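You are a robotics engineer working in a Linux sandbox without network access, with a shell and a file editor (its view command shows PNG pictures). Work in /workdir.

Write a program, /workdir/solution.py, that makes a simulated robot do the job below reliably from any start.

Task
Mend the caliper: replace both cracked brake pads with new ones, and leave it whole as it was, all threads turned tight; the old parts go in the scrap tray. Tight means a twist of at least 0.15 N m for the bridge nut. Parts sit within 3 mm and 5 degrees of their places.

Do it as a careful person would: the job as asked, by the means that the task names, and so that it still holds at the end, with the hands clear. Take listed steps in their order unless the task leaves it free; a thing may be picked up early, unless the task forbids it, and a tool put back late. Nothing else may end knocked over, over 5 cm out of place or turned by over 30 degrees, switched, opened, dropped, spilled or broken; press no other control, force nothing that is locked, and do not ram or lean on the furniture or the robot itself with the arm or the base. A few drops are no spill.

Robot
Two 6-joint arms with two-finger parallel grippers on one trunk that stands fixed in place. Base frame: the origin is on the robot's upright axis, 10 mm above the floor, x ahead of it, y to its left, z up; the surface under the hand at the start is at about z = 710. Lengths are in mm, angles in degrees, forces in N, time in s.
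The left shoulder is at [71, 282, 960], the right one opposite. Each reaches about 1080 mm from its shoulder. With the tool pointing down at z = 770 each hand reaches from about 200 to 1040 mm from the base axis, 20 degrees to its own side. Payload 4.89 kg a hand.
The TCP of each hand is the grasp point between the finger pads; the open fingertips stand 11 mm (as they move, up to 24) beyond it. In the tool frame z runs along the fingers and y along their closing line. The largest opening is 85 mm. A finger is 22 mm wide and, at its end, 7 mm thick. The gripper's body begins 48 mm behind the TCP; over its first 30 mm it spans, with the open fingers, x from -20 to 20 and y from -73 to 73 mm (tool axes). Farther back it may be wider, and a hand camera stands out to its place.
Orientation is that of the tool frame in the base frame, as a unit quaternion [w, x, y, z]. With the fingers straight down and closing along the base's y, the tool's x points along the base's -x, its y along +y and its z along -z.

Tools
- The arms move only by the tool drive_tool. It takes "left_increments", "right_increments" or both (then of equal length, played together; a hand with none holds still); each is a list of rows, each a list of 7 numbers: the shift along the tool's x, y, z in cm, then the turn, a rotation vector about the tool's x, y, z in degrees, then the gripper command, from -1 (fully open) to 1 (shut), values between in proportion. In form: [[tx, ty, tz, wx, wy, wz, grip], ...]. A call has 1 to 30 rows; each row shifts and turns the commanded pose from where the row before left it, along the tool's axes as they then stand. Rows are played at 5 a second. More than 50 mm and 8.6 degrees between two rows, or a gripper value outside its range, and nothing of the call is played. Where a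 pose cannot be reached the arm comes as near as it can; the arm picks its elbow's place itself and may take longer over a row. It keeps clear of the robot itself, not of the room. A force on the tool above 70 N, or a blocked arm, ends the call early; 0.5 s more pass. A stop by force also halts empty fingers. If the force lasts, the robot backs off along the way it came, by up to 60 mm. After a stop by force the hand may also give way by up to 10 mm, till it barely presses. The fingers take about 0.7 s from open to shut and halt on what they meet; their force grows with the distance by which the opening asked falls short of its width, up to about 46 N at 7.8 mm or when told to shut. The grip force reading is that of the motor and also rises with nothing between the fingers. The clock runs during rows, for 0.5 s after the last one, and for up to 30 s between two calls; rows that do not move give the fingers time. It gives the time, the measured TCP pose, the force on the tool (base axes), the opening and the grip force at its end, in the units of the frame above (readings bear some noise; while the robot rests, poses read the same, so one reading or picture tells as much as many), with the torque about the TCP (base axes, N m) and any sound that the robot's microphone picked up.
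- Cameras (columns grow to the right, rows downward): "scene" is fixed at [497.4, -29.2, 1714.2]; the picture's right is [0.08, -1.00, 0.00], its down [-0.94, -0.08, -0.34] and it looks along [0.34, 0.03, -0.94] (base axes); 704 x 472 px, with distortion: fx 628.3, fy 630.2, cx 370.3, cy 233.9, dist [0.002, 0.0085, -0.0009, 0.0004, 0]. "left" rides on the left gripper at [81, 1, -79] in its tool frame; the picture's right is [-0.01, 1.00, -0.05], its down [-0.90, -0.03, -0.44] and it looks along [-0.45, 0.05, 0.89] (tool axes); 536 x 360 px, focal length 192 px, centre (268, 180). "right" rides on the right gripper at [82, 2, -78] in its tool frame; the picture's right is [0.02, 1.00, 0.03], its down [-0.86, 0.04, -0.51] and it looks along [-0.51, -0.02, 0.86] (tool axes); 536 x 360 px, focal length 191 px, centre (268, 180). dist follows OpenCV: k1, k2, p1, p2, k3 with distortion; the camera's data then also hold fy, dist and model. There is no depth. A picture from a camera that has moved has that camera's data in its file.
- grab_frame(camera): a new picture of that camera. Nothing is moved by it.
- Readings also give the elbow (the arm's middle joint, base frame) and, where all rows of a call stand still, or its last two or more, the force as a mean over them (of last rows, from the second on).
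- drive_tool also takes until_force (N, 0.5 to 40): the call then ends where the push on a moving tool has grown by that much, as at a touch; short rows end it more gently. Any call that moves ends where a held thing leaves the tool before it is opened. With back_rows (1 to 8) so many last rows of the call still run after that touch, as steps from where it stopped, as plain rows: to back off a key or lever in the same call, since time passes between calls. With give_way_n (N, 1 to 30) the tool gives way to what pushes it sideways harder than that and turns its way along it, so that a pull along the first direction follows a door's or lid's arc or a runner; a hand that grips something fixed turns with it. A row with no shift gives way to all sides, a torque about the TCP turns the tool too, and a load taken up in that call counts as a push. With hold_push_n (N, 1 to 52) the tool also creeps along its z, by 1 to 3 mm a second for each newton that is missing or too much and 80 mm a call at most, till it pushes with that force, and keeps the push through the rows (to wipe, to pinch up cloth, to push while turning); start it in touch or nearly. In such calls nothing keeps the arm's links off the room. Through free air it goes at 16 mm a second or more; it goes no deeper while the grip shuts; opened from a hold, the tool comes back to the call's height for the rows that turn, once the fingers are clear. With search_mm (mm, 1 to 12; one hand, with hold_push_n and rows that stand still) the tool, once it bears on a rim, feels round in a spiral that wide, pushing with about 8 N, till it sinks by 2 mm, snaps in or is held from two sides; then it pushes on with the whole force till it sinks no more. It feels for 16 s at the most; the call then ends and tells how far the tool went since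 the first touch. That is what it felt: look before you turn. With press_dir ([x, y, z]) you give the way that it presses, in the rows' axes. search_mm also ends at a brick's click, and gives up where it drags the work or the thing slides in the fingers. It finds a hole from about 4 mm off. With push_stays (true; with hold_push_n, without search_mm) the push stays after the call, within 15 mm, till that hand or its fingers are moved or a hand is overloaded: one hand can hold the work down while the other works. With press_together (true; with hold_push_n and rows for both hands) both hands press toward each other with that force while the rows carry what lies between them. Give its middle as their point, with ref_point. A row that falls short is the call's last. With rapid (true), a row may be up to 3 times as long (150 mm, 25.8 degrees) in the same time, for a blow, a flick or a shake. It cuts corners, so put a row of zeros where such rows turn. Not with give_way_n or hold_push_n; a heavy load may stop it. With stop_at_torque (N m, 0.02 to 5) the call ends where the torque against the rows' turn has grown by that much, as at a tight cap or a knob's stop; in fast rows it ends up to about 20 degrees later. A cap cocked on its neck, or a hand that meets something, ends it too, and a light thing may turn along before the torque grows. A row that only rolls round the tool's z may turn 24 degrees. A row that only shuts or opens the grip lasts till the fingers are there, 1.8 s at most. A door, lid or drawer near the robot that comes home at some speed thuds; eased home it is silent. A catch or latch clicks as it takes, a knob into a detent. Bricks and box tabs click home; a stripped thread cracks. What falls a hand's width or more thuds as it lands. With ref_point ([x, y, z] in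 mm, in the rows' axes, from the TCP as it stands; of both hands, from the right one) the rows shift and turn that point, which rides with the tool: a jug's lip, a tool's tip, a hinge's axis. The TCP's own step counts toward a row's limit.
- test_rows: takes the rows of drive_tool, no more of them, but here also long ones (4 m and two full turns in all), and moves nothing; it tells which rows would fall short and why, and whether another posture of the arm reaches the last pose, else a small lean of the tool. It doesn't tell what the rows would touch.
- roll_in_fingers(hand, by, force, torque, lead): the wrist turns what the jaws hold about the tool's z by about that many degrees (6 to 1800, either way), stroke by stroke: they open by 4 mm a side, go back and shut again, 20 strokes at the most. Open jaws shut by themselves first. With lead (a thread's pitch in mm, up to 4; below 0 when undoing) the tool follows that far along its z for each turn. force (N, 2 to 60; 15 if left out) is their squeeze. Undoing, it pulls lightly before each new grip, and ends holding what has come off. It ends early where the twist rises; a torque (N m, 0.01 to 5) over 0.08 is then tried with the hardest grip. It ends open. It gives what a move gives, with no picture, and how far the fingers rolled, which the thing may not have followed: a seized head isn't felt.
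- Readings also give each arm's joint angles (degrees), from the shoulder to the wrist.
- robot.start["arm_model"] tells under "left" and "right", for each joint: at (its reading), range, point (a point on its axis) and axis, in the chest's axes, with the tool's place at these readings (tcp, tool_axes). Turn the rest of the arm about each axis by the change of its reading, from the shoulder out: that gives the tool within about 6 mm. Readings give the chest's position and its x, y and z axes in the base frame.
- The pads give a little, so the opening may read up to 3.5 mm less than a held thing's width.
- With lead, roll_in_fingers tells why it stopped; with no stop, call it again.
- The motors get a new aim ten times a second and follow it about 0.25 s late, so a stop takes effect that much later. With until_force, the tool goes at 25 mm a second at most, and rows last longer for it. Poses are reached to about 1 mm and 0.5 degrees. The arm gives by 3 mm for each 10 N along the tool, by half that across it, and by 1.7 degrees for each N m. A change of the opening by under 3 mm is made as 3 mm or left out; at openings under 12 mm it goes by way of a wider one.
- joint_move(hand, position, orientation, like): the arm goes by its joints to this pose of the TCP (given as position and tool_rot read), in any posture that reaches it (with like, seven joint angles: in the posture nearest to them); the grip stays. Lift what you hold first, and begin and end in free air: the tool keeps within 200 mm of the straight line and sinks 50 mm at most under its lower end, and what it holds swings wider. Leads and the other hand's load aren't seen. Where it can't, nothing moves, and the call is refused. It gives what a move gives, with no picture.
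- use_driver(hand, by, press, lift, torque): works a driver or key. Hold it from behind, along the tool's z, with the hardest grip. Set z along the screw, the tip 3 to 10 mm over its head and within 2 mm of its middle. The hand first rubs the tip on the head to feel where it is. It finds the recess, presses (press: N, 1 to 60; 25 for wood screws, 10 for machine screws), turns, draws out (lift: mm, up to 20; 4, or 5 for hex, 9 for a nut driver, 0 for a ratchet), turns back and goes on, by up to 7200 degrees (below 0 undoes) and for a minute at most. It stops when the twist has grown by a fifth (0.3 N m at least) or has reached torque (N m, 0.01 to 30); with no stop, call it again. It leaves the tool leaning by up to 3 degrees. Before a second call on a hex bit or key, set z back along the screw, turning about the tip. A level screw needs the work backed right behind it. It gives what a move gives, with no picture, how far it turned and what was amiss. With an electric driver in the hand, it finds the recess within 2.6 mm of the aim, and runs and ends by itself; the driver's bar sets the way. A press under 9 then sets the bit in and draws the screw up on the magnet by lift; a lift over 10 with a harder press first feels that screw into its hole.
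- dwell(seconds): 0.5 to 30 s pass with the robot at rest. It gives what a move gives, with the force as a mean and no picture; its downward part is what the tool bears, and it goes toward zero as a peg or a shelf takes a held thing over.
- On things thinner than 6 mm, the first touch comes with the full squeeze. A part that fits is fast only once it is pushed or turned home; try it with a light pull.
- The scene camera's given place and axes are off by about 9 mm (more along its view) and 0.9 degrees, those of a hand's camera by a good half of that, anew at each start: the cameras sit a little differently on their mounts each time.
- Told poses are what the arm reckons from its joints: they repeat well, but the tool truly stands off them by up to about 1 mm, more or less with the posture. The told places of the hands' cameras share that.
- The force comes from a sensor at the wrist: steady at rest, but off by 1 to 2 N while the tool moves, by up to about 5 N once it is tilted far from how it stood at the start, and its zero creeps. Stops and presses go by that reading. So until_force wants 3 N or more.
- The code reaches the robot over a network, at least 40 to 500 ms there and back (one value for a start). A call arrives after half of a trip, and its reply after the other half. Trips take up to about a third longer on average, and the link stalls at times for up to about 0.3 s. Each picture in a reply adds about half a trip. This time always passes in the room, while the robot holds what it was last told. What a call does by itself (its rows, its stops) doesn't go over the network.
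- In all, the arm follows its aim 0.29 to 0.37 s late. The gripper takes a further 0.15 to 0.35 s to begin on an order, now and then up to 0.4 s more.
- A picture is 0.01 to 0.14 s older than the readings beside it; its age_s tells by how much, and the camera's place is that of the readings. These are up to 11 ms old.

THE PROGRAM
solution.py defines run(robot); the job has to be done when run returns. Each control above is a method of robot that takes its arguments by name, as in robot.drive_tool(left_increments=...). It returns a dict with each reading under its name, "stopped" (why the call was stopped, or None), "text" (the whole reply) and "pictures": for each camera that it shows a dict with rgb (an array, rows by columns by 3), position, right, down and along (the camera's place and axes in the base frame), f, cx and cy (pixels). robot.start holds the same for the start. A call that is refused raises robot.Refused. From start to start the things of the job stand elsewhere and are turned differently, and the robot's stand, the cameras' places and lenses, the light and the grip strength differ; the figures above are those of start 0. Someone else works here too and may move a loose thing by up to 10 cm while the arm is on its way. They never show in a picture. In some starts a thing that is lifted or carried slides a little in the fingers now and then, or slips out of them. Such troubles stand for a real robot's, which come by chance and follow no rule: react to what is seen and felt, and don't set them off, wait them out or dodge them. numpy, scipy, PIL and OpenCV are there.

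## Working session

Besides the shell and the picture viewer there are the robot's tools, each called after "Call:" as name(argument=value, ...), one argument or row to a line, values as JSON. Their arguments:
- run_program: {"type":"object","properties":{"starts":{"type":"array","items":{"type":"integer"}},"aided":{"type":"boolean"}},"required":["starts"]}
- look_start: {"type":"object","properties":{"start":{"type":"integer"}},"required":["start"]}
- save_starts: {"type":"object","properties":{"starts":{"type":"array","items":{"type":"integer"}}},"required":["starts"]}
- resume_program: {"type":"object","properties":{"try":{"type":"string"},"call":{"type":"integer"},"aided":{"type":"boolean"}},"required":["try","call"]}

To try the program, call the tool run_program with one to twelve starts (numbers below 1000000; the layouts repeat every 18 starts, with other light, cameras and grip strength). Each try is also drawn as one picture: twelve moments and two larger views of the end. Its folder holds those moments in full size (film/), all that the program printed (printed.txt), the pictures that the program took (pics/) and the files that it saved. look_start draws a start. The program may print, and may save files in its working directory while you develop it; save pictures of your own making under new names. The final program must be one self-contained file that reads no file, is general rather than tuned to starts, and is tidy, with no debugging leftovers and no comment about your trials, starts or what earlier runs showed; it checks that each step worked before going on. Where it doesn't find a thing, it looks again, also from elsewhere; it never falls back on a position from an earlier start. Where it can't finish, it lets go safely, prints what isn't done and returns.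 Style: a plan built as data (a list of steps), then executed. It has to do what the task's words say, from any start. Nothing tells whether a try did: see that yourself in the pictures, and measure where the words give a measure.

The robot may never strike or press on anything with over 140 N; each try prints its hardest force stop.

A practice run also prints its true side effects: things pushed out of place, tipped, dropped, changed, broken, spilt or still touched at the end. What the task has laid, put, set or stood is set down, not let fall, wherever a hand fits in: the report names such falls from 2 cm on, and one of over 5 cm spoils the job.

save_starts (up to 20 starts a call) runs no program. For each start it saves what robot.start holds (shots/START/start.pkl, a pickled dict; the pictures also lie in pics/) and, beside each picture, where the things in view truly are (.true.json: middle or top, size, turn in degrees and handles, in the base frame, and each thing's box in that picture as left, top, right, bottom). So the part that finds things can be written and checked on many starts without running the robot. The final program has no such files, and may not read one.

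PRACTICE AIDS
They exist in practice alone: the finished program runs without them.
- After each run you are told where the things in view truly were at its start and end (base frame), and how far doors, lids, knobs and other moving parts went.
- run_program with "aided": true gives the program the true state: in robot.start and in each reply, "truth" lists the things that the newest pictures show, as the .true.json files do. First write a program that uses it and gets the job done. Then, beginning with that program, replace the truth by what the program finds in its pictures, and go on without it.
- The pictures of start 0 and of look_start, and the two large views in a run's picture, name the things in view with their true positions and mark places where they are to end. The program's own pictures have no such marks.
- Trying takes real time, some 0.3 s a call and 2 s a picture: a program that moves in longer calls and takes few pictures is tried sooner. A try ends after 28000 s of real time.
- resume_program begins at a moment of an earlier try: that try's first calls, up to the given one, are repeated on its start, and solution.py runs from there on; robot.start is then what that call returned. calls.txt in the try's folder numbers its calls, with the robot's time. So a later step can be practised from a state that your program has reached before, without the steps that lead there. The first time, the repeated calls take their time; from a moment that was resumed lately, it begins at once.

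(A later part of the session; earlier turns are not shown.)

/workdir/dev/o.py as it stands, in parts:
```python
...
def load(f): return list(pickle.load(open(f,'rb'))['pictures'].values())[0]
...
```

```bash
cd /workdir && cat src/30_vision.py && cat dev/base.py && cat dev/cal1.py
```

```text
# --------------------------------------------------------------------------------------
# Matching shapes against pictures
# --------------------------------------------------------------------------------------


def camera_pose(picture):
    pose = frame(picture["position"])
    axes = np.column_stack([picture["right"], picture["down"], picture["along"]])
    pose[:3, :3] = Rotation.from_matrix(axes).as_matrix()
    return pose


class View:
    """A picture with its camera's pose and the gripper that stands in its way."""

    def __init__(self, picture, pose, gripper=None):
        self.focal = np.array([picture["f"], picture.get("fy", picture["f"])], float)
        self.centre = np.array([picture["cx"], picture["cy"]], float) - 0.5
        rgb = np.ascontiguousarray(picture["rgb"], np.uint8)
        if picture.get("dist") is not None:
            lens = np.diag([*self.focal, 1.0])
            lens[:2, 2] = self.centre
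            rgb = cv2.undistort(rgb, lens, np.asarray(picture["dist"], float))
        self.rgb = cv2.GaussianBlur(rgb.astype(np.float32), (0, 0), 0.6)
        self.pose = pose
        self.screens = [gripper] if gripper else []

    def project(self, points, pose=None):
        seen = apply(inverse(self.pose if pose is None else pose), points)
        return seen[..., :2] / np.maximum(seen[..., 2:], 1e-3) * self.focal + self.centre

    def rays(self, pixels):
        flat = (pixels - self.centre) / self.focal
        return np.concatenate([flat, np.ones_like(flat[..., :1])], -1) @ self.pose[:3, :3].T

    def contains(self, pixels, margin=3):
        return ((pixels > margin) & (pixels < np.array(self.rgb.shape[1::-1]) - 1 - margin)).all(-1)

    def colours(self, pixels):
        """Colours at a two-dimensional array of pixel positions."""
        where = np.clip(pixels, -1e4, 1e4).astype(np.float32)
        return cv2.remap(self.rgb, where, None, cv2.INTER_CUBIC, borderMode=cv2.BORDER_REPLICATE)

    def hits(self, pixels, bodies):
        """Depth and material of what the model shows at each pixel."""
        eye, rays = self.pose[:3, 3], self.rays(pixels)
        depths, names = [np.full((len(pixels), 1), 1e6)], ["background"]
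        for body in [*bodies, *self.screens]:
            depths.append(body.shape.cast(body.local(eye), rays @ body.pose[:3, :3] / body.size))
            names += body.shape.materials
        depths = np.hstack(depths)
        return depths.min(1), np.array(names)[depths.argmin(1)]

    def outline(self, body, others=(), spacing=2.0):
        """Points on the body's visible edges (in its own axes) and their normals in the picture."""
        edges = body.shape.edges
        ends = self.project(body.world(edges))
        along = ends[:, 1] - ends[:, 0]
        counts = np.clip(np.round(length(along) / spacing + 0.2), 0, 60).astype(int)
        edge = np.repeat(np.arange(len(edges)), counts)
        share = (np.arange(len(edge)) - (np.cumsum(counts) - counts)[edge] + 0.5) / counts[edge]
        points = edges[edge, 0] + share[:, None] * (edges[edge, 1] - edges[edge, 0])
        normals = along[edge, ::-1] * (1, -1) / length(along[edge])[:, None]
        pixels = self.project(body.world(points))
        depth = apply(inverse(self.pose), body.world(points))[:, 2]
        (near, first), (far, second) = [self.hits(pixels + s * 0.03 * normals, [body, *others])
                                        for s in SIGNS]
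        keep = self.contains(pixels) & (np.maximum(near, far) > depth - 0.4)
        keep &= (first != second) | (edge < body.shape.line_count)
        return points[keep], normals[keep]

    def contrast(self, pixels, normals, reach):
        """Colour change across each edge point, at half-pixel offsets along its normal."""
        offsets = np.arange(-np.ceil(2 * reach) - 2, np.ceil(2 * reach) + 3) / 2
        across = pixels[:, None] + offsets[:, None] * normals[:, None]
        along = (normals[:, ::-1] * (-1, 1))[:, None]
        profile = np.mean([self.colours(across + k * along) for k in (-1, 0, 1)], 0)
        return offsets[1:-1], length(profile[:, 2:] - profile[:, :-2])

    def edges_near(self, pixels, normals, reach):
        """Offset and strength of the picture's edge next to each point."""
        offsets, change = self.contrast(pixels, normals, reach)
        before, at, after = change[:, :-2], change[:, 1:-1], change[:, 2:]
        peaks = np.where((at >= before) & (at > after), at, 0)
        best = np.arange(len(at)), (peaks * np.exp(-(offsets[1:-1] / reach) ** 2)).argmax(1)
        bend = np.maximum(2 * at[best] - before[best] - after[best], 1e-6)
        fraction = np.clip((after[best] - before[best]) / bend / 4, -0.25, 0.25)
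        return offsets[1:-1][best[1]] + fraction, peaks[best]


class Fit:
    """Moves a body until its edges lie on those of the views.

    `freedom` gives the expected error of the body's shift and turn (in its own axes) and of
    its size (as a whole, then along x and y). With `mount`, the views' common camera error is
    found too. `score` is the share of the outline that the pictures bear out.
    """

    READING_NOISE = (0.15,) * 3 + (0.03,) * 3
    EDGE_NOISE = 1.0
    FAINT_EDGE = 7.0

    def __init__(self, body, views, freedom, others=(), reaches=(5, 4, 3, 2, 1.5, 1.5), mount=(0,) * 6):
        self.start, self.views = body, views
        noise = self.READING_NOISE if len(views) > 1 else (0,) * 6
        self.spread = np.r_[freedom, np.zeros(9 - len(freedom)), mount, np.tile(noise, len(views))]
        self.state = np.zeros(len(self.spread))
        for reach in reaches:
            self.step(others, reach)
        self.body = self.body_at(self.state)
        self.mount = frame(self.state[9:12], self.state[12:15])

    def body_at(self, state):
        size = self.start.size * (1 + state[6] + np.r_[state[7:9], 0])
        return Body(self.start.shape, nudged(self.start.pose, state), size)

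    def pixels(self, state, number, points):
        view = self.views[number]
        eye = nudged(view.pose, state[9:15] + state[15 + 6 * number:21 + 6 * number])
        return view.project(self.body_at(state).world(points), eye)

    def step(self, others, reach):
        free = np.flatnonzero(self.spread)
        system = np.diag(1 / np.maximum(self.spread, 1e-9) ** 2)
        pull = -system @ self.state
        matches = []
        for number, view in enumerate(self.views):
            points, normals = view.outline(self.body_at(self.state), others)
            if not len(points):
                continue
            pixels = self.pixels(self.state, number, points)
            offset, strength = view.edges_near(pixels, normals, reach)
            weight = np.clip(strength / self.FAINT_EDGE - 0.5, 0, 2) / 2
            weight /= (1 + (offset / (0.5 * reach)) ** 2) ** 2 * self.EDGE_NOISE ** 2
            used = [k for k in free if k < 15 or (k - 15) // 6 == number]
            moves = [self.pixels(self.state + 1e-4 * np.eye(len(pull))[k], number, points) for k in used]
            slopes = ((np.array(moves) - pixels) * normals).sum(-1) / 1e-4
            system[np.ix_(used, used)] += slopes * weight @ slopes.T
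            pull[used] += slopes * weight @ offset
            matches += list((abs(offset) < 0.9) & (strength > self.FAINT_EDGE))
        self.state[free] += np.linalg.solve(system[np.ix_(free, free)], pull[free])
        self.score = np.sum(matches) / (len(matches) + 1)


import pickle,glob,sys,json,time
exec(open('/workdir/src/10_geom.py').read()); exec(open('/workdir/src/30_vision.py').read())
np.set_printoptions(suppress=True,precision=2,linewidth=200)
def toolpose(r,h):
    q=r[h+'_tool_rot']; T=frame(r[h+'_position']); T[:3,:3]=Rotation.from_quat([*q[1:],q[0]]).as_matrix(); return T
def draw(view,bodies,others=(),k=3,crop=True,size=None):
    im=cv2.resize(np.clip(view.rgb[:,:,::-1],0,255).astype(np.uint8),None,fx=k,fy=k,interpolation=cv2.INTER_CUBIC); A=[]
    for b in bodies:
        P,N=view.outline(b,[o for o in [*bodies,*others] if o is not b])
        if not len(P): continue
        px=view.project(b.world(P)); off,st=view.edges_near(px,N,1.5); A.append(px)
        for p,o,s in zip(px,off,st): cv2.circle(im,tuple(np.round(((p+.5)*k-.5)*16).astype(int)),14,(0,255,0) if abs(o)<.9 and s>7 else (255,0,255),-1,cv2.LINE_AA,4)
    if crop and A:
        A=np.vstack(A); a=np.maximum(A.min(0)-10,0).astype(int)*k; b=(A.max(0)+10).astype(int)*k; im=im[a[1]:b[1],a[0]:b[0]]
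    if size: f=size/max(im.shape[:2]); im=cv2.resize(im,None,fx=f,fy=f,interpolation=cv2.INTER_AREA)
    return im
def sheet(ims,cols,out='dev/a.png'):
    H=max(i.shape[0] for i in ims);W=max(i.shape[1] for i in ims)
    ims=[cv2.copyMakeBorder(i,0,H-i.shape[0],0,W-i.shape[1],0) for i in ims]
    while len(ims)%cols: ims.append(np.zeros_like(ims[0]))
    cv2.imwrite(out,np.vstack([np.hstack(ims[i:i+cols]) for i in range(0,len(ims),cols)]))
def tip_reach(w): return np.sqrt(57**2-(w/2-6)**2)-32.8
def gripper_shape(w):
    t=tip_reach(w); s_=[]
    for s in SIGNS:
        s_.append(('gripper',box((-12,12),(s*(w/2-.5),s*(w/2+8.5)),(t+1,))+box((-12,12),(s*(w/2-.5),s*(w/2+15)),(t-40,))))
        s_.append(('gripper',box((-15,15),(s*(w/2),s*(w/2+27)),(t-36,))+box((-21,21),(s*5,s*(48+w/3)),(-75,))))
    s_.append(('gripper',box((-38,38),(-40,40),(-90,-62))+box((-22,22),(-30,30),(-47,))))
    return Shape(screens=s_)
def mounts(start):
    st=pickle.load(open(start,'rb')); return {h:inverse(toolpose(st,h))@camera_pose(st['pictures'][h]) for h in ('left','right')}
def loadview(f,M,w=85,corr=np.eye(4)):
    r=pickle.load(open(f,'rb')); (h,p),=r['pictures'].items(); C=camera_pose(p); T=C@inverse(M[h])
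    v=View(p,C@corr,Body(gripper_shape(w),T)); v.tool=T; v.raw=r; return v
def truth(r,name): return [t for t in r['truth'] if t['name']==name and 'centre' in t]
def fitdims(make,D,keys,obs,iters=3,reach=2):
    """obs: list of (view,body,others,group); pose of each group (x,y,z,yaw) is free only if obs gives free=True"""
    for it in range(iters):
        S=make(D); Ss=[]
        for k in keys:
            S2=make({**D,k:D[k]+1e-3})
            E1,E2=S.edges.reshape(-1,3),np.unique(S2.edges.reshape(-1,3),axis=0)
            from scipy.spatial import cKDTree
            d,i=cKDTree(E2).query(E1); Ss.append(np.where(d[:,None]<.01,(E2[i]-E1)/1e-3,0).reshape(-1,2,3))
        A=np.eye(len(keys))*.3; bb=np.zeros(len(keys)); res=[]
        for v,b,o in obs:
            b.shape=S; P,N=v.outline(b,o)
            if not len(P): continue
            px=v.project(b.world(P)); off,st=v.edges_near(px,N,reach); w=np.clip(st/7-.5,0,2)/2/(1+(off/(.5*reach))**2)**2
            a,d=S.edges[:,0],S.edges[:,1]-S.edges[:,0]
            t=np.clip(((P[:,None]-a)*d).sum(-1)/(d*d).sum(-1),0,1); e=length(P[:,None]-a-t[...,None]*d).argmin(1); t=t[np.arange(len(P)),e][:,None]
            J=np.array([((v.project(b.world(P+1e-3*(g[e,0]*(1-t)+g[e,1]*t)))-px)*N).sum(-1)/1e-3 for g in Ss])
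            A+=J*w@J.T; bb+=J*w@off; res+=list(abs(off[st>7]))
        dx=np.linalg.solve(A,bb)
        for k,x in zip(keys,dx): D[k]+=x
    print({k:round(float(D[k]),2) for k in keys},'med',round(float(np.median(res)),3))
    S=make(D)
    for v,b,o in obs: b.shape=S
exec(open('dev/base.py').read())
D=dict(px=115,py=85,pz=6,top=70,xt=88,xm=100,zm=40,xb=88,zb=18,yi=30,yo=56,oxt=56,oxm=72,ozm=44,otop=70,wx=48,cx=21,cr=17,cz=44,cy=66,dy=8.5,dz=64,bev=1.5)
def make(D):
    globals().update(D)
    inner=[(xt,top),(xm,zm),(xb,zb)]; outer=[(oxt,otop),(oxm,ozm),(oxt,zb)]
    sol=[];scr=[('plate',box((-px,px),(-py,py),(0,pz))),('red',box((-wx,wx),(-yi,yi),(zb,top-.3)))]
    for s in SIGNS:
        sol.append(('red',slab(inner,s*(yi+bev),s*yi)+slab(outer,s*yo)))
        sol.append(('red',[(s*x,y,z) for x,z in inner+[(wx,top),(wx,zb)] for y in (-yi-.1,yi+.1)]))
        for t in SIGNS: sol.append(('red',[(x,t*y,z) for x,z,y in post(s*cx,cz,cr,50,cy,20)]))
        scr.append(('steel',post(s*68,0,5,70,98,6))); scr.append(('steel',post(62,s*46,7,66,86,6))); scr.append(('steel',post(s*78,-45,16,0,30,6)))
    return Shape(sol,loop(rectangle(px,py,pz))+[((s*wx,-27,top),(s*wx,27,top)) for s in SIGNS],scr)
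cover=Shape(screens=[('x',box((-84,84),(-13,13),(70,85))),('x',box((-46,46),(-9,9),(70,101))),('x',box((-77,77),(-8,8),(70,96))),('x',box((-43,43),(-22,22),(70,83))),('x',box((-15,15),(-30,30),(70,94)))])
if __name__=='__main__':
  groups=[]
  for d in sorted(glob.glob('runs/014_*')):
    M=mounts(d+'/start.pkl')
    for h in ('left','right'):
        vs=[loadview(f'{d}/c_{h}{i}.pkl',M) for i in range(6)]
        t=truth(vs[0].raw,'brake caliper')[0]; s=(t['size'][0]+t['size'][1])/400
        b=Body(make(D),upright(*t['centre'][:2],t['foot_top_z'][0],t['yaw']),s)
        groups.append(dict(n=d[-2:]+h,vs=vs,b=b,t=b.at(b.pose),m=np.eye(4)))
  for it in range(7):
    obs=[]
    for g in groups:
        o=[Body(cover,g['b'].pose,g['b'].size)]
        f=Fit(g['b'],g['vs'],(9,9,9,0,0,3,.03),o,(10,8,6,4,3,2) if it==0 else (2,1.5),(4,4,4,1,1,1))
        g['b']=f.body; g['m']=g['m']@f.mount; g['f']=f
        for i,v in enumerate(g['vs']):
            import copy
            v2=copy.copy(v); v2.pose=nudged(v.pose,f.state[9:15]+f.state[15+6*i:21+6*i]); obs.append((v2,g['b'],o)); v.pose=v.pose@f.mount
    fitdims(make,D,'py pz xt xm zm yo oxt oxm ozm otop wx cx cr cz cy bev'.split(),obs,2,4 if it<2 else 2)
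  for g in groups: print(g['n'],between(g['t'].pose,g['b'].pose)[[0,1,2,5]],round(g['b'].size[0]/g['t'].size[0],4),twist(g['m']),round(g['f'].score,2),g['f'].state[15:].reshape(-1,6).std(0))
  sheet([draw(v,[b],o,size=600) for v,b,o in obs[84:90]],3)
```

```bash
cd /workdir && cat dev/lib0.py && cat dev/mont.py && tail -n +150 solution.py
```

```text
import numpy as np, pickle, cv2
from scipy.spatial.transform import Rotation as Rot
np.set_printoptions(suppress=True,precision=2,linewidth=200)
DOWN=np.diag([-1.,1,-1])
def rz(a): return Rot.from_euler('z',a,degrees=True).as_matrix()
def down(yaw,tilt=0): return rz(yaw)@DOWN@Rot.from_euler('y',tilt,degrees=True).as_matrix()
class B:
    def __init__(s,robot):
        s.r=robot; s.last=robot.start; s.g={h:(-1 if robot.start[h+'_width']>80 else 1) for h in ('left','right')}; s.n=0; s.truth={}
        s.shots=[]
    def pose(s,h):
        q=s.last[h+'_tool_rot']
        return np.array(s.last[h+'_position'],float),Rot.from_quat([q[1],q[2],q[3],q[0]]).as_matrix()
    def show(s,h,tag=''):
        l=s.last; p,R=s.pose(h)
        e=Rot.from_matrix(R@DOWN.T).as_euler('ZYX',degrees=True).round(1)
        print(tag,h,'t',l['clock'],p,e,'F',l[h+'_ft_force'],'M',l[h+'_moment'],'w',l[h+'_width'],'gf',l[h+'_finger_force'],"stop",str(l["stopped"])[:90])
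    def drive(s,h,rows,**k):
        s.last=s.r.drive_tool(**{h+'_increments':[list(map(float,r)) for r in rows]},**k); return s.last
    def split(s,h,p,R):
        z=R[:,2]; ax=np.cross([0,0,-1.],z); n=np.linalg.norm(ax)
        t=ax/n*np.arctan2(n,-z[2]) if n>1e-9 else np.zeros(3)
        Y=Rot.from_rotvec(-t).as_matrix()@R@DOWN.T
        yaw=np.degrees(np.arctan2(Y[1,0],Y[0,0]))
        sg=1 if h=='left' else -1
        w=p-242*z-[60,420*sg,0]
        az=np.degrees(np.arctan2(w[1],w[0])+sg*np.arcsin(134/np.hypot(w[0],w[1])))
        return az+(yaw-az+180)%360-180,t
    def rows(s,h,p,R=None,step=40,astep=7.5,frm=None):
        p0,R0=frm or s.pose(h)
        R=R0 if R is None else R
        p=np.array(p,float); d=p-p0
        y0,t0=s.split(h,p0,R0); y1,t1=s.split(h,p,R)
        n=int(max(1,np.ceil(np.linalg.norm(d)/step),np.ceil((abs(y1-y0)+np.degrees(np.linalg.norm(t1-t0)))/astep)))
        out=[];Rc=R0
        for i in range(1,n+1):
            k=i/n; Rn=Rot.from_rotvec(t0+k*(t1-t0)).as_matrix()@rz(y0+k*(y1-y0))@DOWN
            out.append([*(Rc.T@d/n/10),*np.degrees(Rot.from_matrix(Rc.T@Rn).as_rotvec()),s.g[h]]); Rc=Rn
        return out
    def go(s,h,p,R=None,step=40,**k):
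        rows=s.rows(h,p,R,step)
        for i in range(0,len(rows),30):
            s.drive(h,rows[i:i+30],**k)
            if s.last['stopped']: break
        return s.last
    def rel(s,h,d,step=40,**k): return s.go(h,s.pose(h)[0]+np.array(d,float),None,step,**k)
    def grip(s,h,w):
        s.g[h]=float(np.clip(1-2*w/85,-1,1)); return s.drive(h,[[0]*6+[s.g[h]]]*2)
    def pic(s,cam,name):
        r=s.r.grab_frame(camera=cam); p=r['pictures'][cam]
        pickle.dump(r,open(name+'.pkl','wb'))
        return r
def thing(truth,name):
    ts=truth['things'] if isinstance(truth,dict) else truth
    return [t for t in ts if t['name']==name and 'centre' in t]
def extra(r):
    print('   >>',' | '.join(l for l in r['text'].split('\n') if not l.startswith(('left_','right_','chest','clock'))), {k:v for k,v in r.items() if not k.startswith(('left','right','chest','clock','text','truth','pictures','stopped'))})
def tr(r,*names):
    for t in r['truth']:
        if any(n in t['name'] for n in names) and 'centre' in t: print('   T',t['name'],t['centre'],t['size'],t['yaw'],t['tilt'],t['foot_top_z'])
def stretch(h,p,R):
    sg=1 if h=='left' else -1
    z=R[:,2]; w=np.array(p)-242*z-[60,420*sg,960]
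    az=np.arctan2(w[1],w[0])+sg*np.arcsin(134/np.hypot(w[0],w[1]))
    u=np.array([np.cos(az),np.sin(az),0]); a=np.array([-z[2],z@u]); a/=np.linalg.norm(a)
    return np.linalg.norm(np.array([w@u,w[2]])-100*a)
def view(h,target,yaw,dist,off=12,lean=0):
    sg=1 if h=='left' else -1
    target=np.array(target,float)
    out=target-[60,420*sg,0]; out[2]=0; out/=np.linalg.norm(out)
    for t in range(0,45,3):
        R=Rot.from_rotvec(np.radians(t)*np.cross(out,[0,0,1])).as_matrix()@down(yaw,lean)
        q=np.array([80,0,-79])+dist*np.array([-np.sin(np.radians(off)),0,np.cos(np.radians(off))])
        p=target-R@q
        p[2]=max(p[2],target[2]+65+t*.6)
        if stretch(h,p,R)<795: break
    return p,R
import sys,pickle,cv2,numpy as np
# usage: mont.py out cols scale files...
out,cols,sc=sys.argv[1],int(sys.argv[2]),float(sys.argv[3])
ims=[]
for f in sys.argv[4:]:
    crop=None
    if ':' in f: f,c=f.split(':'); crop=list(map(int,c.split(',')))
    if f.endswith('.pkl'):
        r=pickle.load(open(f,'rb')); p=list(r['pictures'].values())[0] if 'pictures' in r else r; im=p['rgb'][:,:,::-1].copy()
    else: im=cv2.imread(f)
    if crop: im=im[crop[1]:crop[3],crop[0]:crop[2]]
    im=cv2.resize(im,None,fx=sc,fy=sc,interpolation=cv2.INTER_CUBIC)
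    cv2.putText(im,'/'.join(f.split('/')[-3:])[-34:],(4,14),0,0.45,(0,255,255),1)
    ims.append(im)
H=max(i.shape[0] for i in ims);W=max(i.shape[1] for i in ims)
ims=[cv2.copyMakeBorder(i,0,H-i.shape[0],0,W-i.shape[1],0) for i in ims]
while len(ims)%cols: ims.append(np.zeros_like(ims[0]))
cv2.imwrite(out,np.vstack([np.hstack(ims[i:i+cols]) for i in range(0,len(ims),cols)]))
```

```bash
cd /workdir && python dev/mont.py dev/a.png 3 1.2 runs/014_start19/s_left0.pkl runs/014_start19/s_left1.pkl runs/014_start19/s_right0.pkl runs/014_start19/s_right1.pkl runs/014_start19/c_left0.pkl runs/014_start19/c_left1.pkl runs/014_start19/c_left3.pkl runs/014_start19/p0.pkl runs/014_start19/t.pkl; tail -n 40 solution.py; ls runs/014_start19 runs; python -c "
import pickle
r=pickle.load(open('runs/014_start19/start.pkl','rb'))
for t in r['truth']: print(t)
print(r['arm_model'])
"
```

```text
        p=target-R@q
        p[2]=max(p[2],target[2]+65+t*.6)
        if stretch(h,p,R)<795: break
    return p,R
def run(robot):
    b=B(robot); T={}
    def pic(h,name):
        r=robot.grab_frame(camera=h); r['read']={k:v for k,v in b.last.items() if k.startswith(h)}; pickle.dump(r,open(name+'.pkl','wb'))
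        for n in set(t['name'] for t in r['truth']):
            if len(thing(r['truth'],n))>=len(T.get(n,[])): T[n]=thing(r['truth'],n)
        return r
    pickle.dump(robot.start,open('start.pkl','wb'))
    park={'left':[520,560,1030],'right':[520,-560,1030]}
    b.go('right',park['right'],down(0))
    for h in ('left','right'):
        sg=1 if h=='left' else -1
        for i,y in enumerate((420,120)):
            b.go(h,[690,y*sg,1030],down(0)); pic(h,'s_%s%d'%(h,i))
        c=T['brake caliper'][0]; C=np.array(c['centre']); C[2]=c['foot_top_z'][0]+70; y0=c['yaw']+90
        for i,(yaw,dist,off,lean) in enumerate(((0,220,12,0),(90,160,14,0),(150,150,12,0),(0,150,12,22),(0,170,10,-12),(-90,160,14,0))):
            p,R=view(h,C,y0+yaw*-sg,dist,off,lean); b.go(h,p,R); pic(h,'c_%s%d'%(h,i))
            if np.linalg.norm(b.pose(h)[0]-p)>2: print('short',h,i,b.pose(h)[0]-p,b.last['stopped'])
        for n in T['bridge nut']:
            N=np.array(n['centre']); 
            if (N[1]>0)!=(sg>0): continue
            N[2]=n['foot_top_z'][0]+26
            b.grip(h,22); b.go(h,N+[0,0,50],down(y0)); b.go(h,N,step=10); b.grip(h,0); w=b.last[h+'_width']; m0=b.last[h+'_moment'][2]; ms=[]
            for k in range(4):
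                b.drive(h,[[0,0,0,0,0,-5,1]]); ms.append(round(b.last[h+'_moment'][2]-m0,2))
            b.drive(h,[[0,0,0,0,0,-10,1]]*4)
            r=robot.grab_frame(camera=h)
            print(h,w,b.last[h+'_width'],b.last[h+'_finger_force'],ms,n['yaw']-c['yaw'],n['foot_top_z'][0]-c['foot_top_z'][1],[t['yaw']-c['yaw'] for t in thing(r['truth'],'bridge nut')])
            b.grip(h,22); b.rel(h,[0,0,60]); b.grip(h,85)
        b.rel(h,[0,0,40])
        if h=='left':
            for i,t in enumerate(T['new brake pad']):
                p,R=view(h,t['handles'][0],(t['yaw']+180)%180-180,150); b.go(h,p,R); pic(h,'p%d'%i)
        else:
            t=T['scrap tray'][0]; p,R=view(h,t['centre'],0,260); b.go(h,p,R); pic(h,'t')
        b.go(h,park[h],down(0))
runs:
002_start0
003_start0
004_start0
005_start0
006_start0
007_start0
008_start0
009_start0
010_start0
011_start0
012_start0
013_start0
014_start19
014_start20
014_start21
014_start22
014_start23
014_start24
014_start25
014_start26
014_start27
014_start31
014_start33
014_start34

runs/014_start19:
c_left0.pkl
c_left1.pkl
c_left2.pkl
c_left3.pkl
c_left4.pkl
c_left5.pkl
c_right0.pkl
c_right1.pkl
c_right2.pkl
c_right3.pkl
c_right4.pkl
c_right5.pkl
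calls.txt
film
film.png
p0.pkl
p1.pkl
pics
printed.txt
s_left0.pkl
s_left1.pkl
s_right0.pkl
s_right1.pkl
solution.py
start.pkl
t.pkl
{'name': 'new brake pad', 'centre': [751.0, 340.0, 768.0], 'size': [85.0, 16.0, 70.0], 'yaw': 69.0, 'tilt': 0, 'foot_top_z': [733.0, 803.0], 'handles': [[746.0, 342.0, 794.0]]}
{'name': 'new brake pad', 'centre': [789.0, 439.0, 768.0], 'size': [85.0, 16.0, 70.0], 'yaw': 69.0, 'tilt': 0, 'foot_top_z': [733.0, 803.0], 'handles': [[784.0, 441.0, 794.0]]}
{'name': 'pad spring', 'centre': [818.0, 73.0, 800.0], 'size': [152.0, 40.0, 11.0], 'yaw': -88.0, 'tilt': 0, 'foot_top_z': [794.0, 805.0]}
{'name': 'caliper bridge', 'centre': [818.0, 73.0, 809.0], 'size': [156.0, 21.0, 27.0], 'yaw': -88.0, 'tilt': 0, 'foot_top_z': [795.0, 822.0]}
{'name': 'bridge nut', 'centre': [815.0, 137.0, 812.0], 'size': [12.0, 14.0, 10.0], 'yaw': -88.0, 'tilt': 0, 'foot_top_z': [807.0, 817.0]}
{'name': 'bridge nut', 'centre': [820.0, 8.0, 812.0], 'size': [12.0, 14.0, 10.0], 'yaw': -88.0, 'tilt': 0, 'foot_top_z': [807.0, 817.0]}
{'name': 'cracked brake pad', 'centre': [837.0, 73.0, 780.0], 'size': [85.0, 16.0, 70.0], 'yaw': -88.0, 'tilt': 0, 'foot_top_z': [745.0, 815.0], 'handles': [[843.0, 74.0, 805.0]]}
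{'name': 'cracked brake pad', 'centre': [798.0, 72.0, 780.0], 'size': [85.0, 16.0, 70.0], 'yaw': 92.0, 'tilt': 0, 'foot_top_z': [745.0, 815.0], 'handles': [[793.0, 72.0, 805.0]]}
{'name': 'scrap tray', 'top': [783.0, -253.0, 731.0], 'size': [193.0, 139.0], 'yaw': -97.0}
{'name': 'scrap tray', 'centre': [783.0, -253.0, 744.0], 'size': [204.0, 149.0, 33.0], 'yaw': -97.0, 'tilt': 0, 'foot_top_z': [727.0, 760.0]}
{'name': 'pad rack', 'centre': [770.0, 391.0, 739.0], 'size': [218.0, 42.0, 23.0], 'yaw': -111.0, 'tilt': 0, 'foot_top_z': [727.0, 750.0]}
{'name': 'socket wrench', 'centre': [984.0, -79.0, 788.0], 'size': [76.0, 20.0, 101.0], 'yaw': -92.0, 'tilt': 0, 'foot_top_z': [738.0, 839.0], 'handles': [[984.0, -79.0, 829.0]]}
{'name': 'brake caliper', 'centre': [818.0, 73.0, 774.0], 'size': [218.0, 161.0, 93.0], 'yaw': -88.0, 'tilt': 0, 'foot_top_z': [727.0, 821.0]}
{'name': 'wrench stand', 'centre': [984.0, -79.0, 739.0], 'size': [57.0, 57.0, 24.0], 'yaw': -92.0, 'tilt': 0, 'foot_top_z': [727.0, 751.0]}
{'left': {'at': [-5.12, 1.03, 0.01, 105.99, 107.03, 89.97, -5.14], 'range': [[-170.0, 170.0], [-95.0, 112.0], [0.0, 0.0], [2.0, 164.0], [-66.0, 273.0], [-170.0, 170.0], [-175.0, 175.0]], 'point': [[60.0, 420.0, 0.0], [72.3, 282.6, 0.0], [72.3, 282.6, 0.0], [68.2, 413.7, 424.9], [441.6, 447.2, 310.2], [452.9, 320.7, 310.2], [552.5, 329.6, 210.2]], 'axis': [[0.0, 0.0, -1.0], [-0.0893, 0.996, 0.0], [0.0, 0.0, 0.0], [-0.0893, 0.996, 0.0], [0.0893, -0.996, 0.0], [0.996, 0.0893, 0.0001], [-0.0002, 0.0006, 1.0]], 'slides': [False, False, False, False, False, False, False], 'tcp': [552.5, 329.5, 68.2], 'tool_axes': [[-1.0, 0.0003, -0.0002], [0.0003, 1.0, -0.0006], [0.0002, -0.0006, -1.0]]}, 'right': {'at': [7.92, 23.0, 0.0, 80.86, 103.87, 89.98, 7.93], 'range': [[-170.0, 170.0], [-95.0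, 112.0], [0.0, 0.0], [2.0, 164.0], [-66.0, 273.0], [-170.0, 170.0], [-175.0, 175.0]], 'point': [[60.0, -420.0, 0.0], [41.0, -283.3, 0.0], [41.0, -283.3, 0.0], [223.5, -390.2, 391.2], [600.5, -337.7, 297.2], [583.0, -211.9, 297.2], [682.0, -198.1, 197.2]], 'axis': [[0.0, 0.0, 1.0], [-0.1379, 0.9905, 0.0], [0.0, 0.0, 0.0], [-0.1379, 0.9905, 0.0], [0.1379, -0.9905, 0.0], [-0.9905, -0.1379, 0.0], [-0.0001, 0.0003, -1.0]], 'slides': [False, False, False, False, False, False, False], 'tcp': [682.0, -198.1, 55.2], 'tool_axes': [[-1.0, 0.0002, 0.0001], [0.0002, 1.0, 0.0003], [-0.0001, 0.0003, -1.0]]}}
```

View /workdir/dev/a.png

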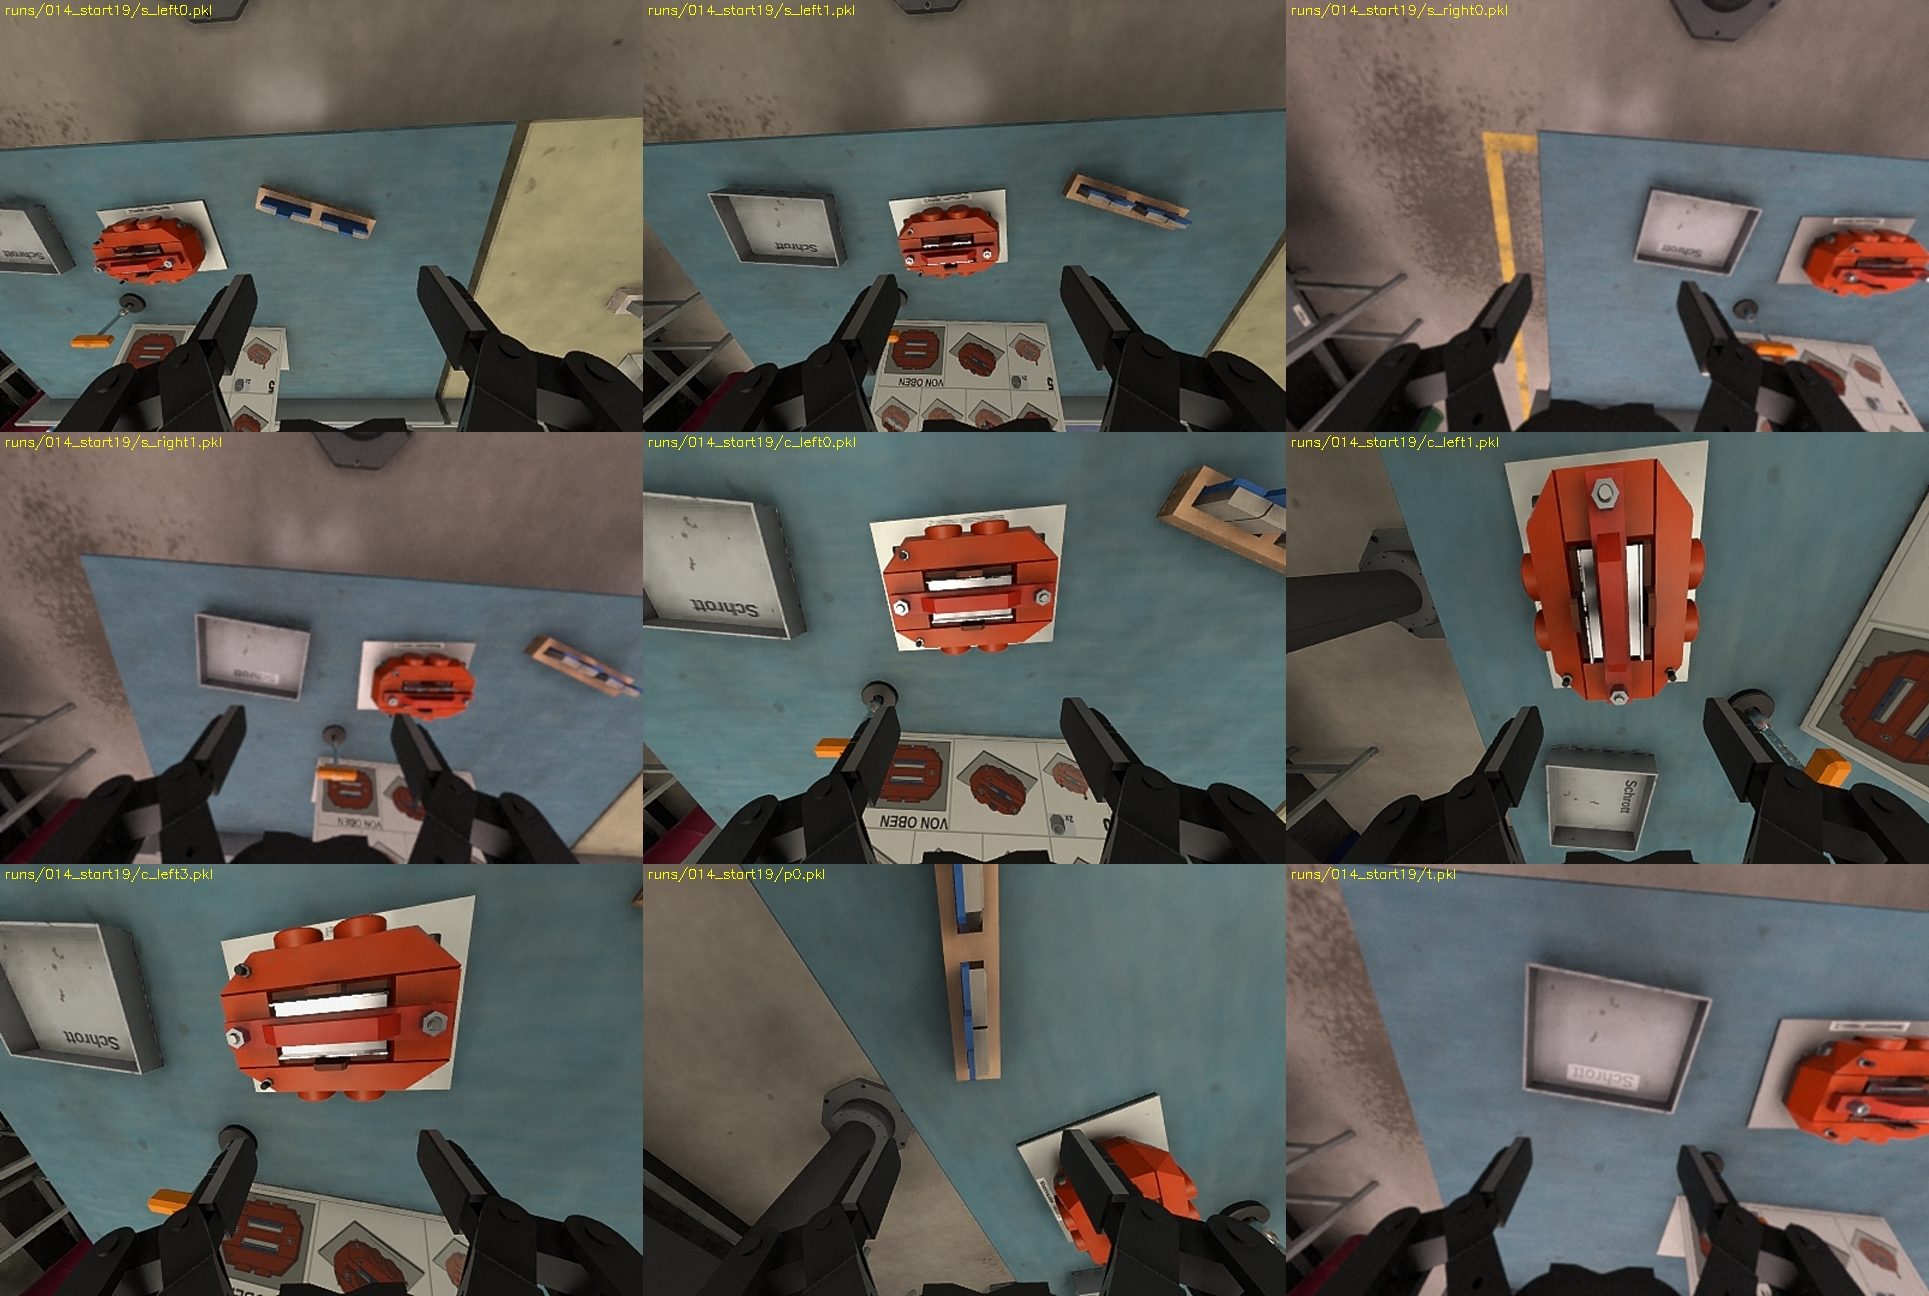

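View /workdir/start0/pics/000_scene.png

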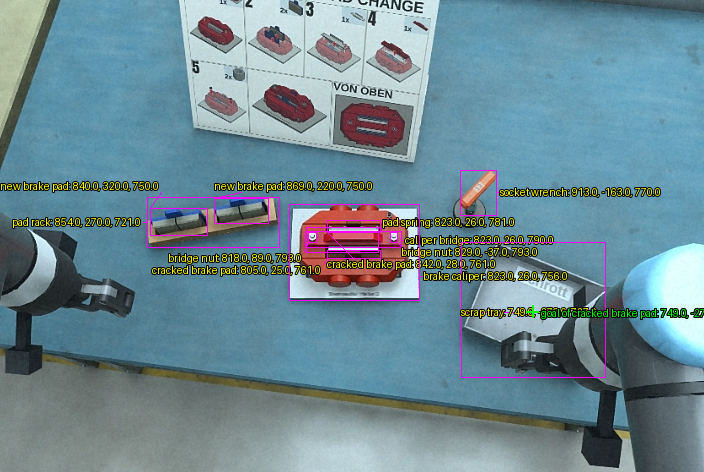

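```bash
cd /workdir && for d in 005 007 008 009 010 011; do echo $d; ls runs/${d}_start0/*.pkl | xargs -n1 basename | tr '\n' ' '; echo; done; R=runs/009_start0; python dev/mont.py dev/a.png 4 0.93 $R/a00.pkl $R/a10.pkl $R/a20.pkl $R/a30.pkl $R/b0.pkl $R/b1.pkl $R/b2.pkl $R/b3.pkl $R/c0.pkl $R/c1.pkl $R/c2.pkl $R/c3.pkl runs/008_start0/d1.pkl runs/008_start0/d2.pkl runs/007_start0/d0.pkl runs/007_start0/d1.pkl
```

```text
005
b0.pkl b1.pkl b2.pkl b3.pkl b4.pkl b5.pkl b6.pkl c0.pkl c1.pkl c2.pkl c3.pkl n100.pkl n40.pkl p100.pkl p40.pkl s0.pkl 
007
a0.pkl a1.pkl a2.pkl a3.pkl a4.pkl a5.pkl b0.pkl c00.pkl c01.pkl c10.pkl c11.pkl c20.pkl c21.pkl c30.pkl c31.pkl c40.pkl c41.pkl d0.pkl d1.pkl d2.pkl d3.pkl d4.pkl 
008
a00.pkl a01.pkl a10.pkl a11.pkl a20.pkl a21.pkl a30.pkl a31.pkl b0.pkl b1.pkl b2.pkl b3.pkl c1.pkl c2.pkl c3.pkl d1.pkl d2.pkl 
009
a00.pkl a01.pkl a10.pkl a11.pkl a20.pkl a21.pkl a30.pkl a31.pkl b0.pkl b1.pkl b2.pkl b3.pkl c0.pkl c1.pkl c2.pkl c3.pkl d1.pkl d2.pkl e0.pkl 
010
d2.pkl e0.pkl e1.pkl e2.pkl 
011
a.pkl 
```

View /workdir/dev/a.png

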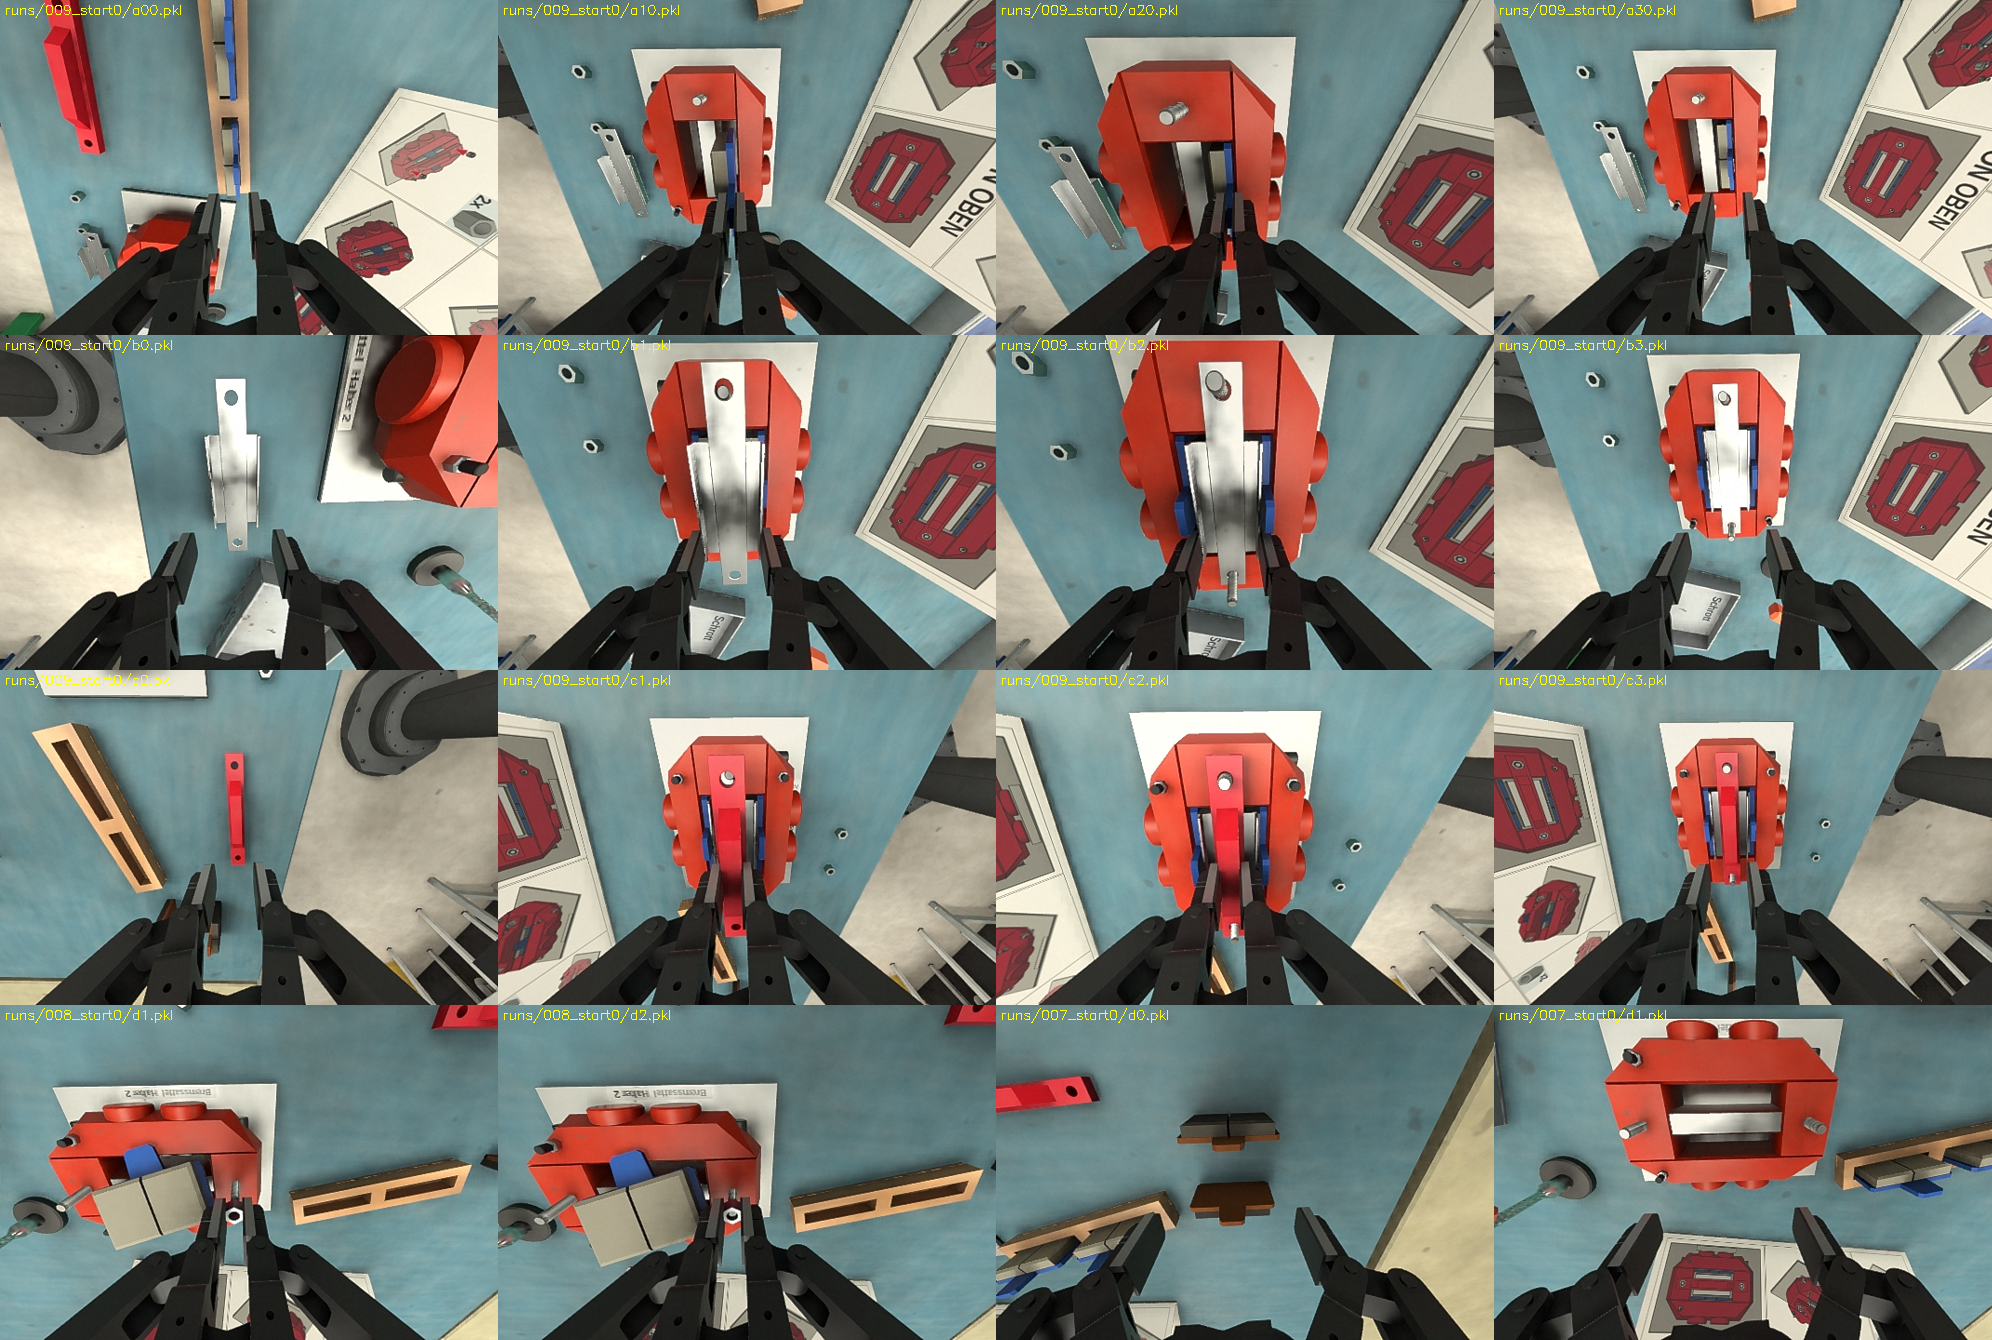

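```bash
cd /workdir && python dev/mont.py dev/a.png 3 2.6 runs/009_start0/b0.pkl:320,0,536,200 runs/014_start19/c_left3.pkl:170,15,410,215 runs/014_start19/p0.pkl:290,170,520,350 runs/007_start0/d1.pkl:110,0,390,215 runs/009_start0/a20.pkl:90,30,330,240 runs/008_start0/a31.pkl:130,60,330,260
```

```text
(no output)
```

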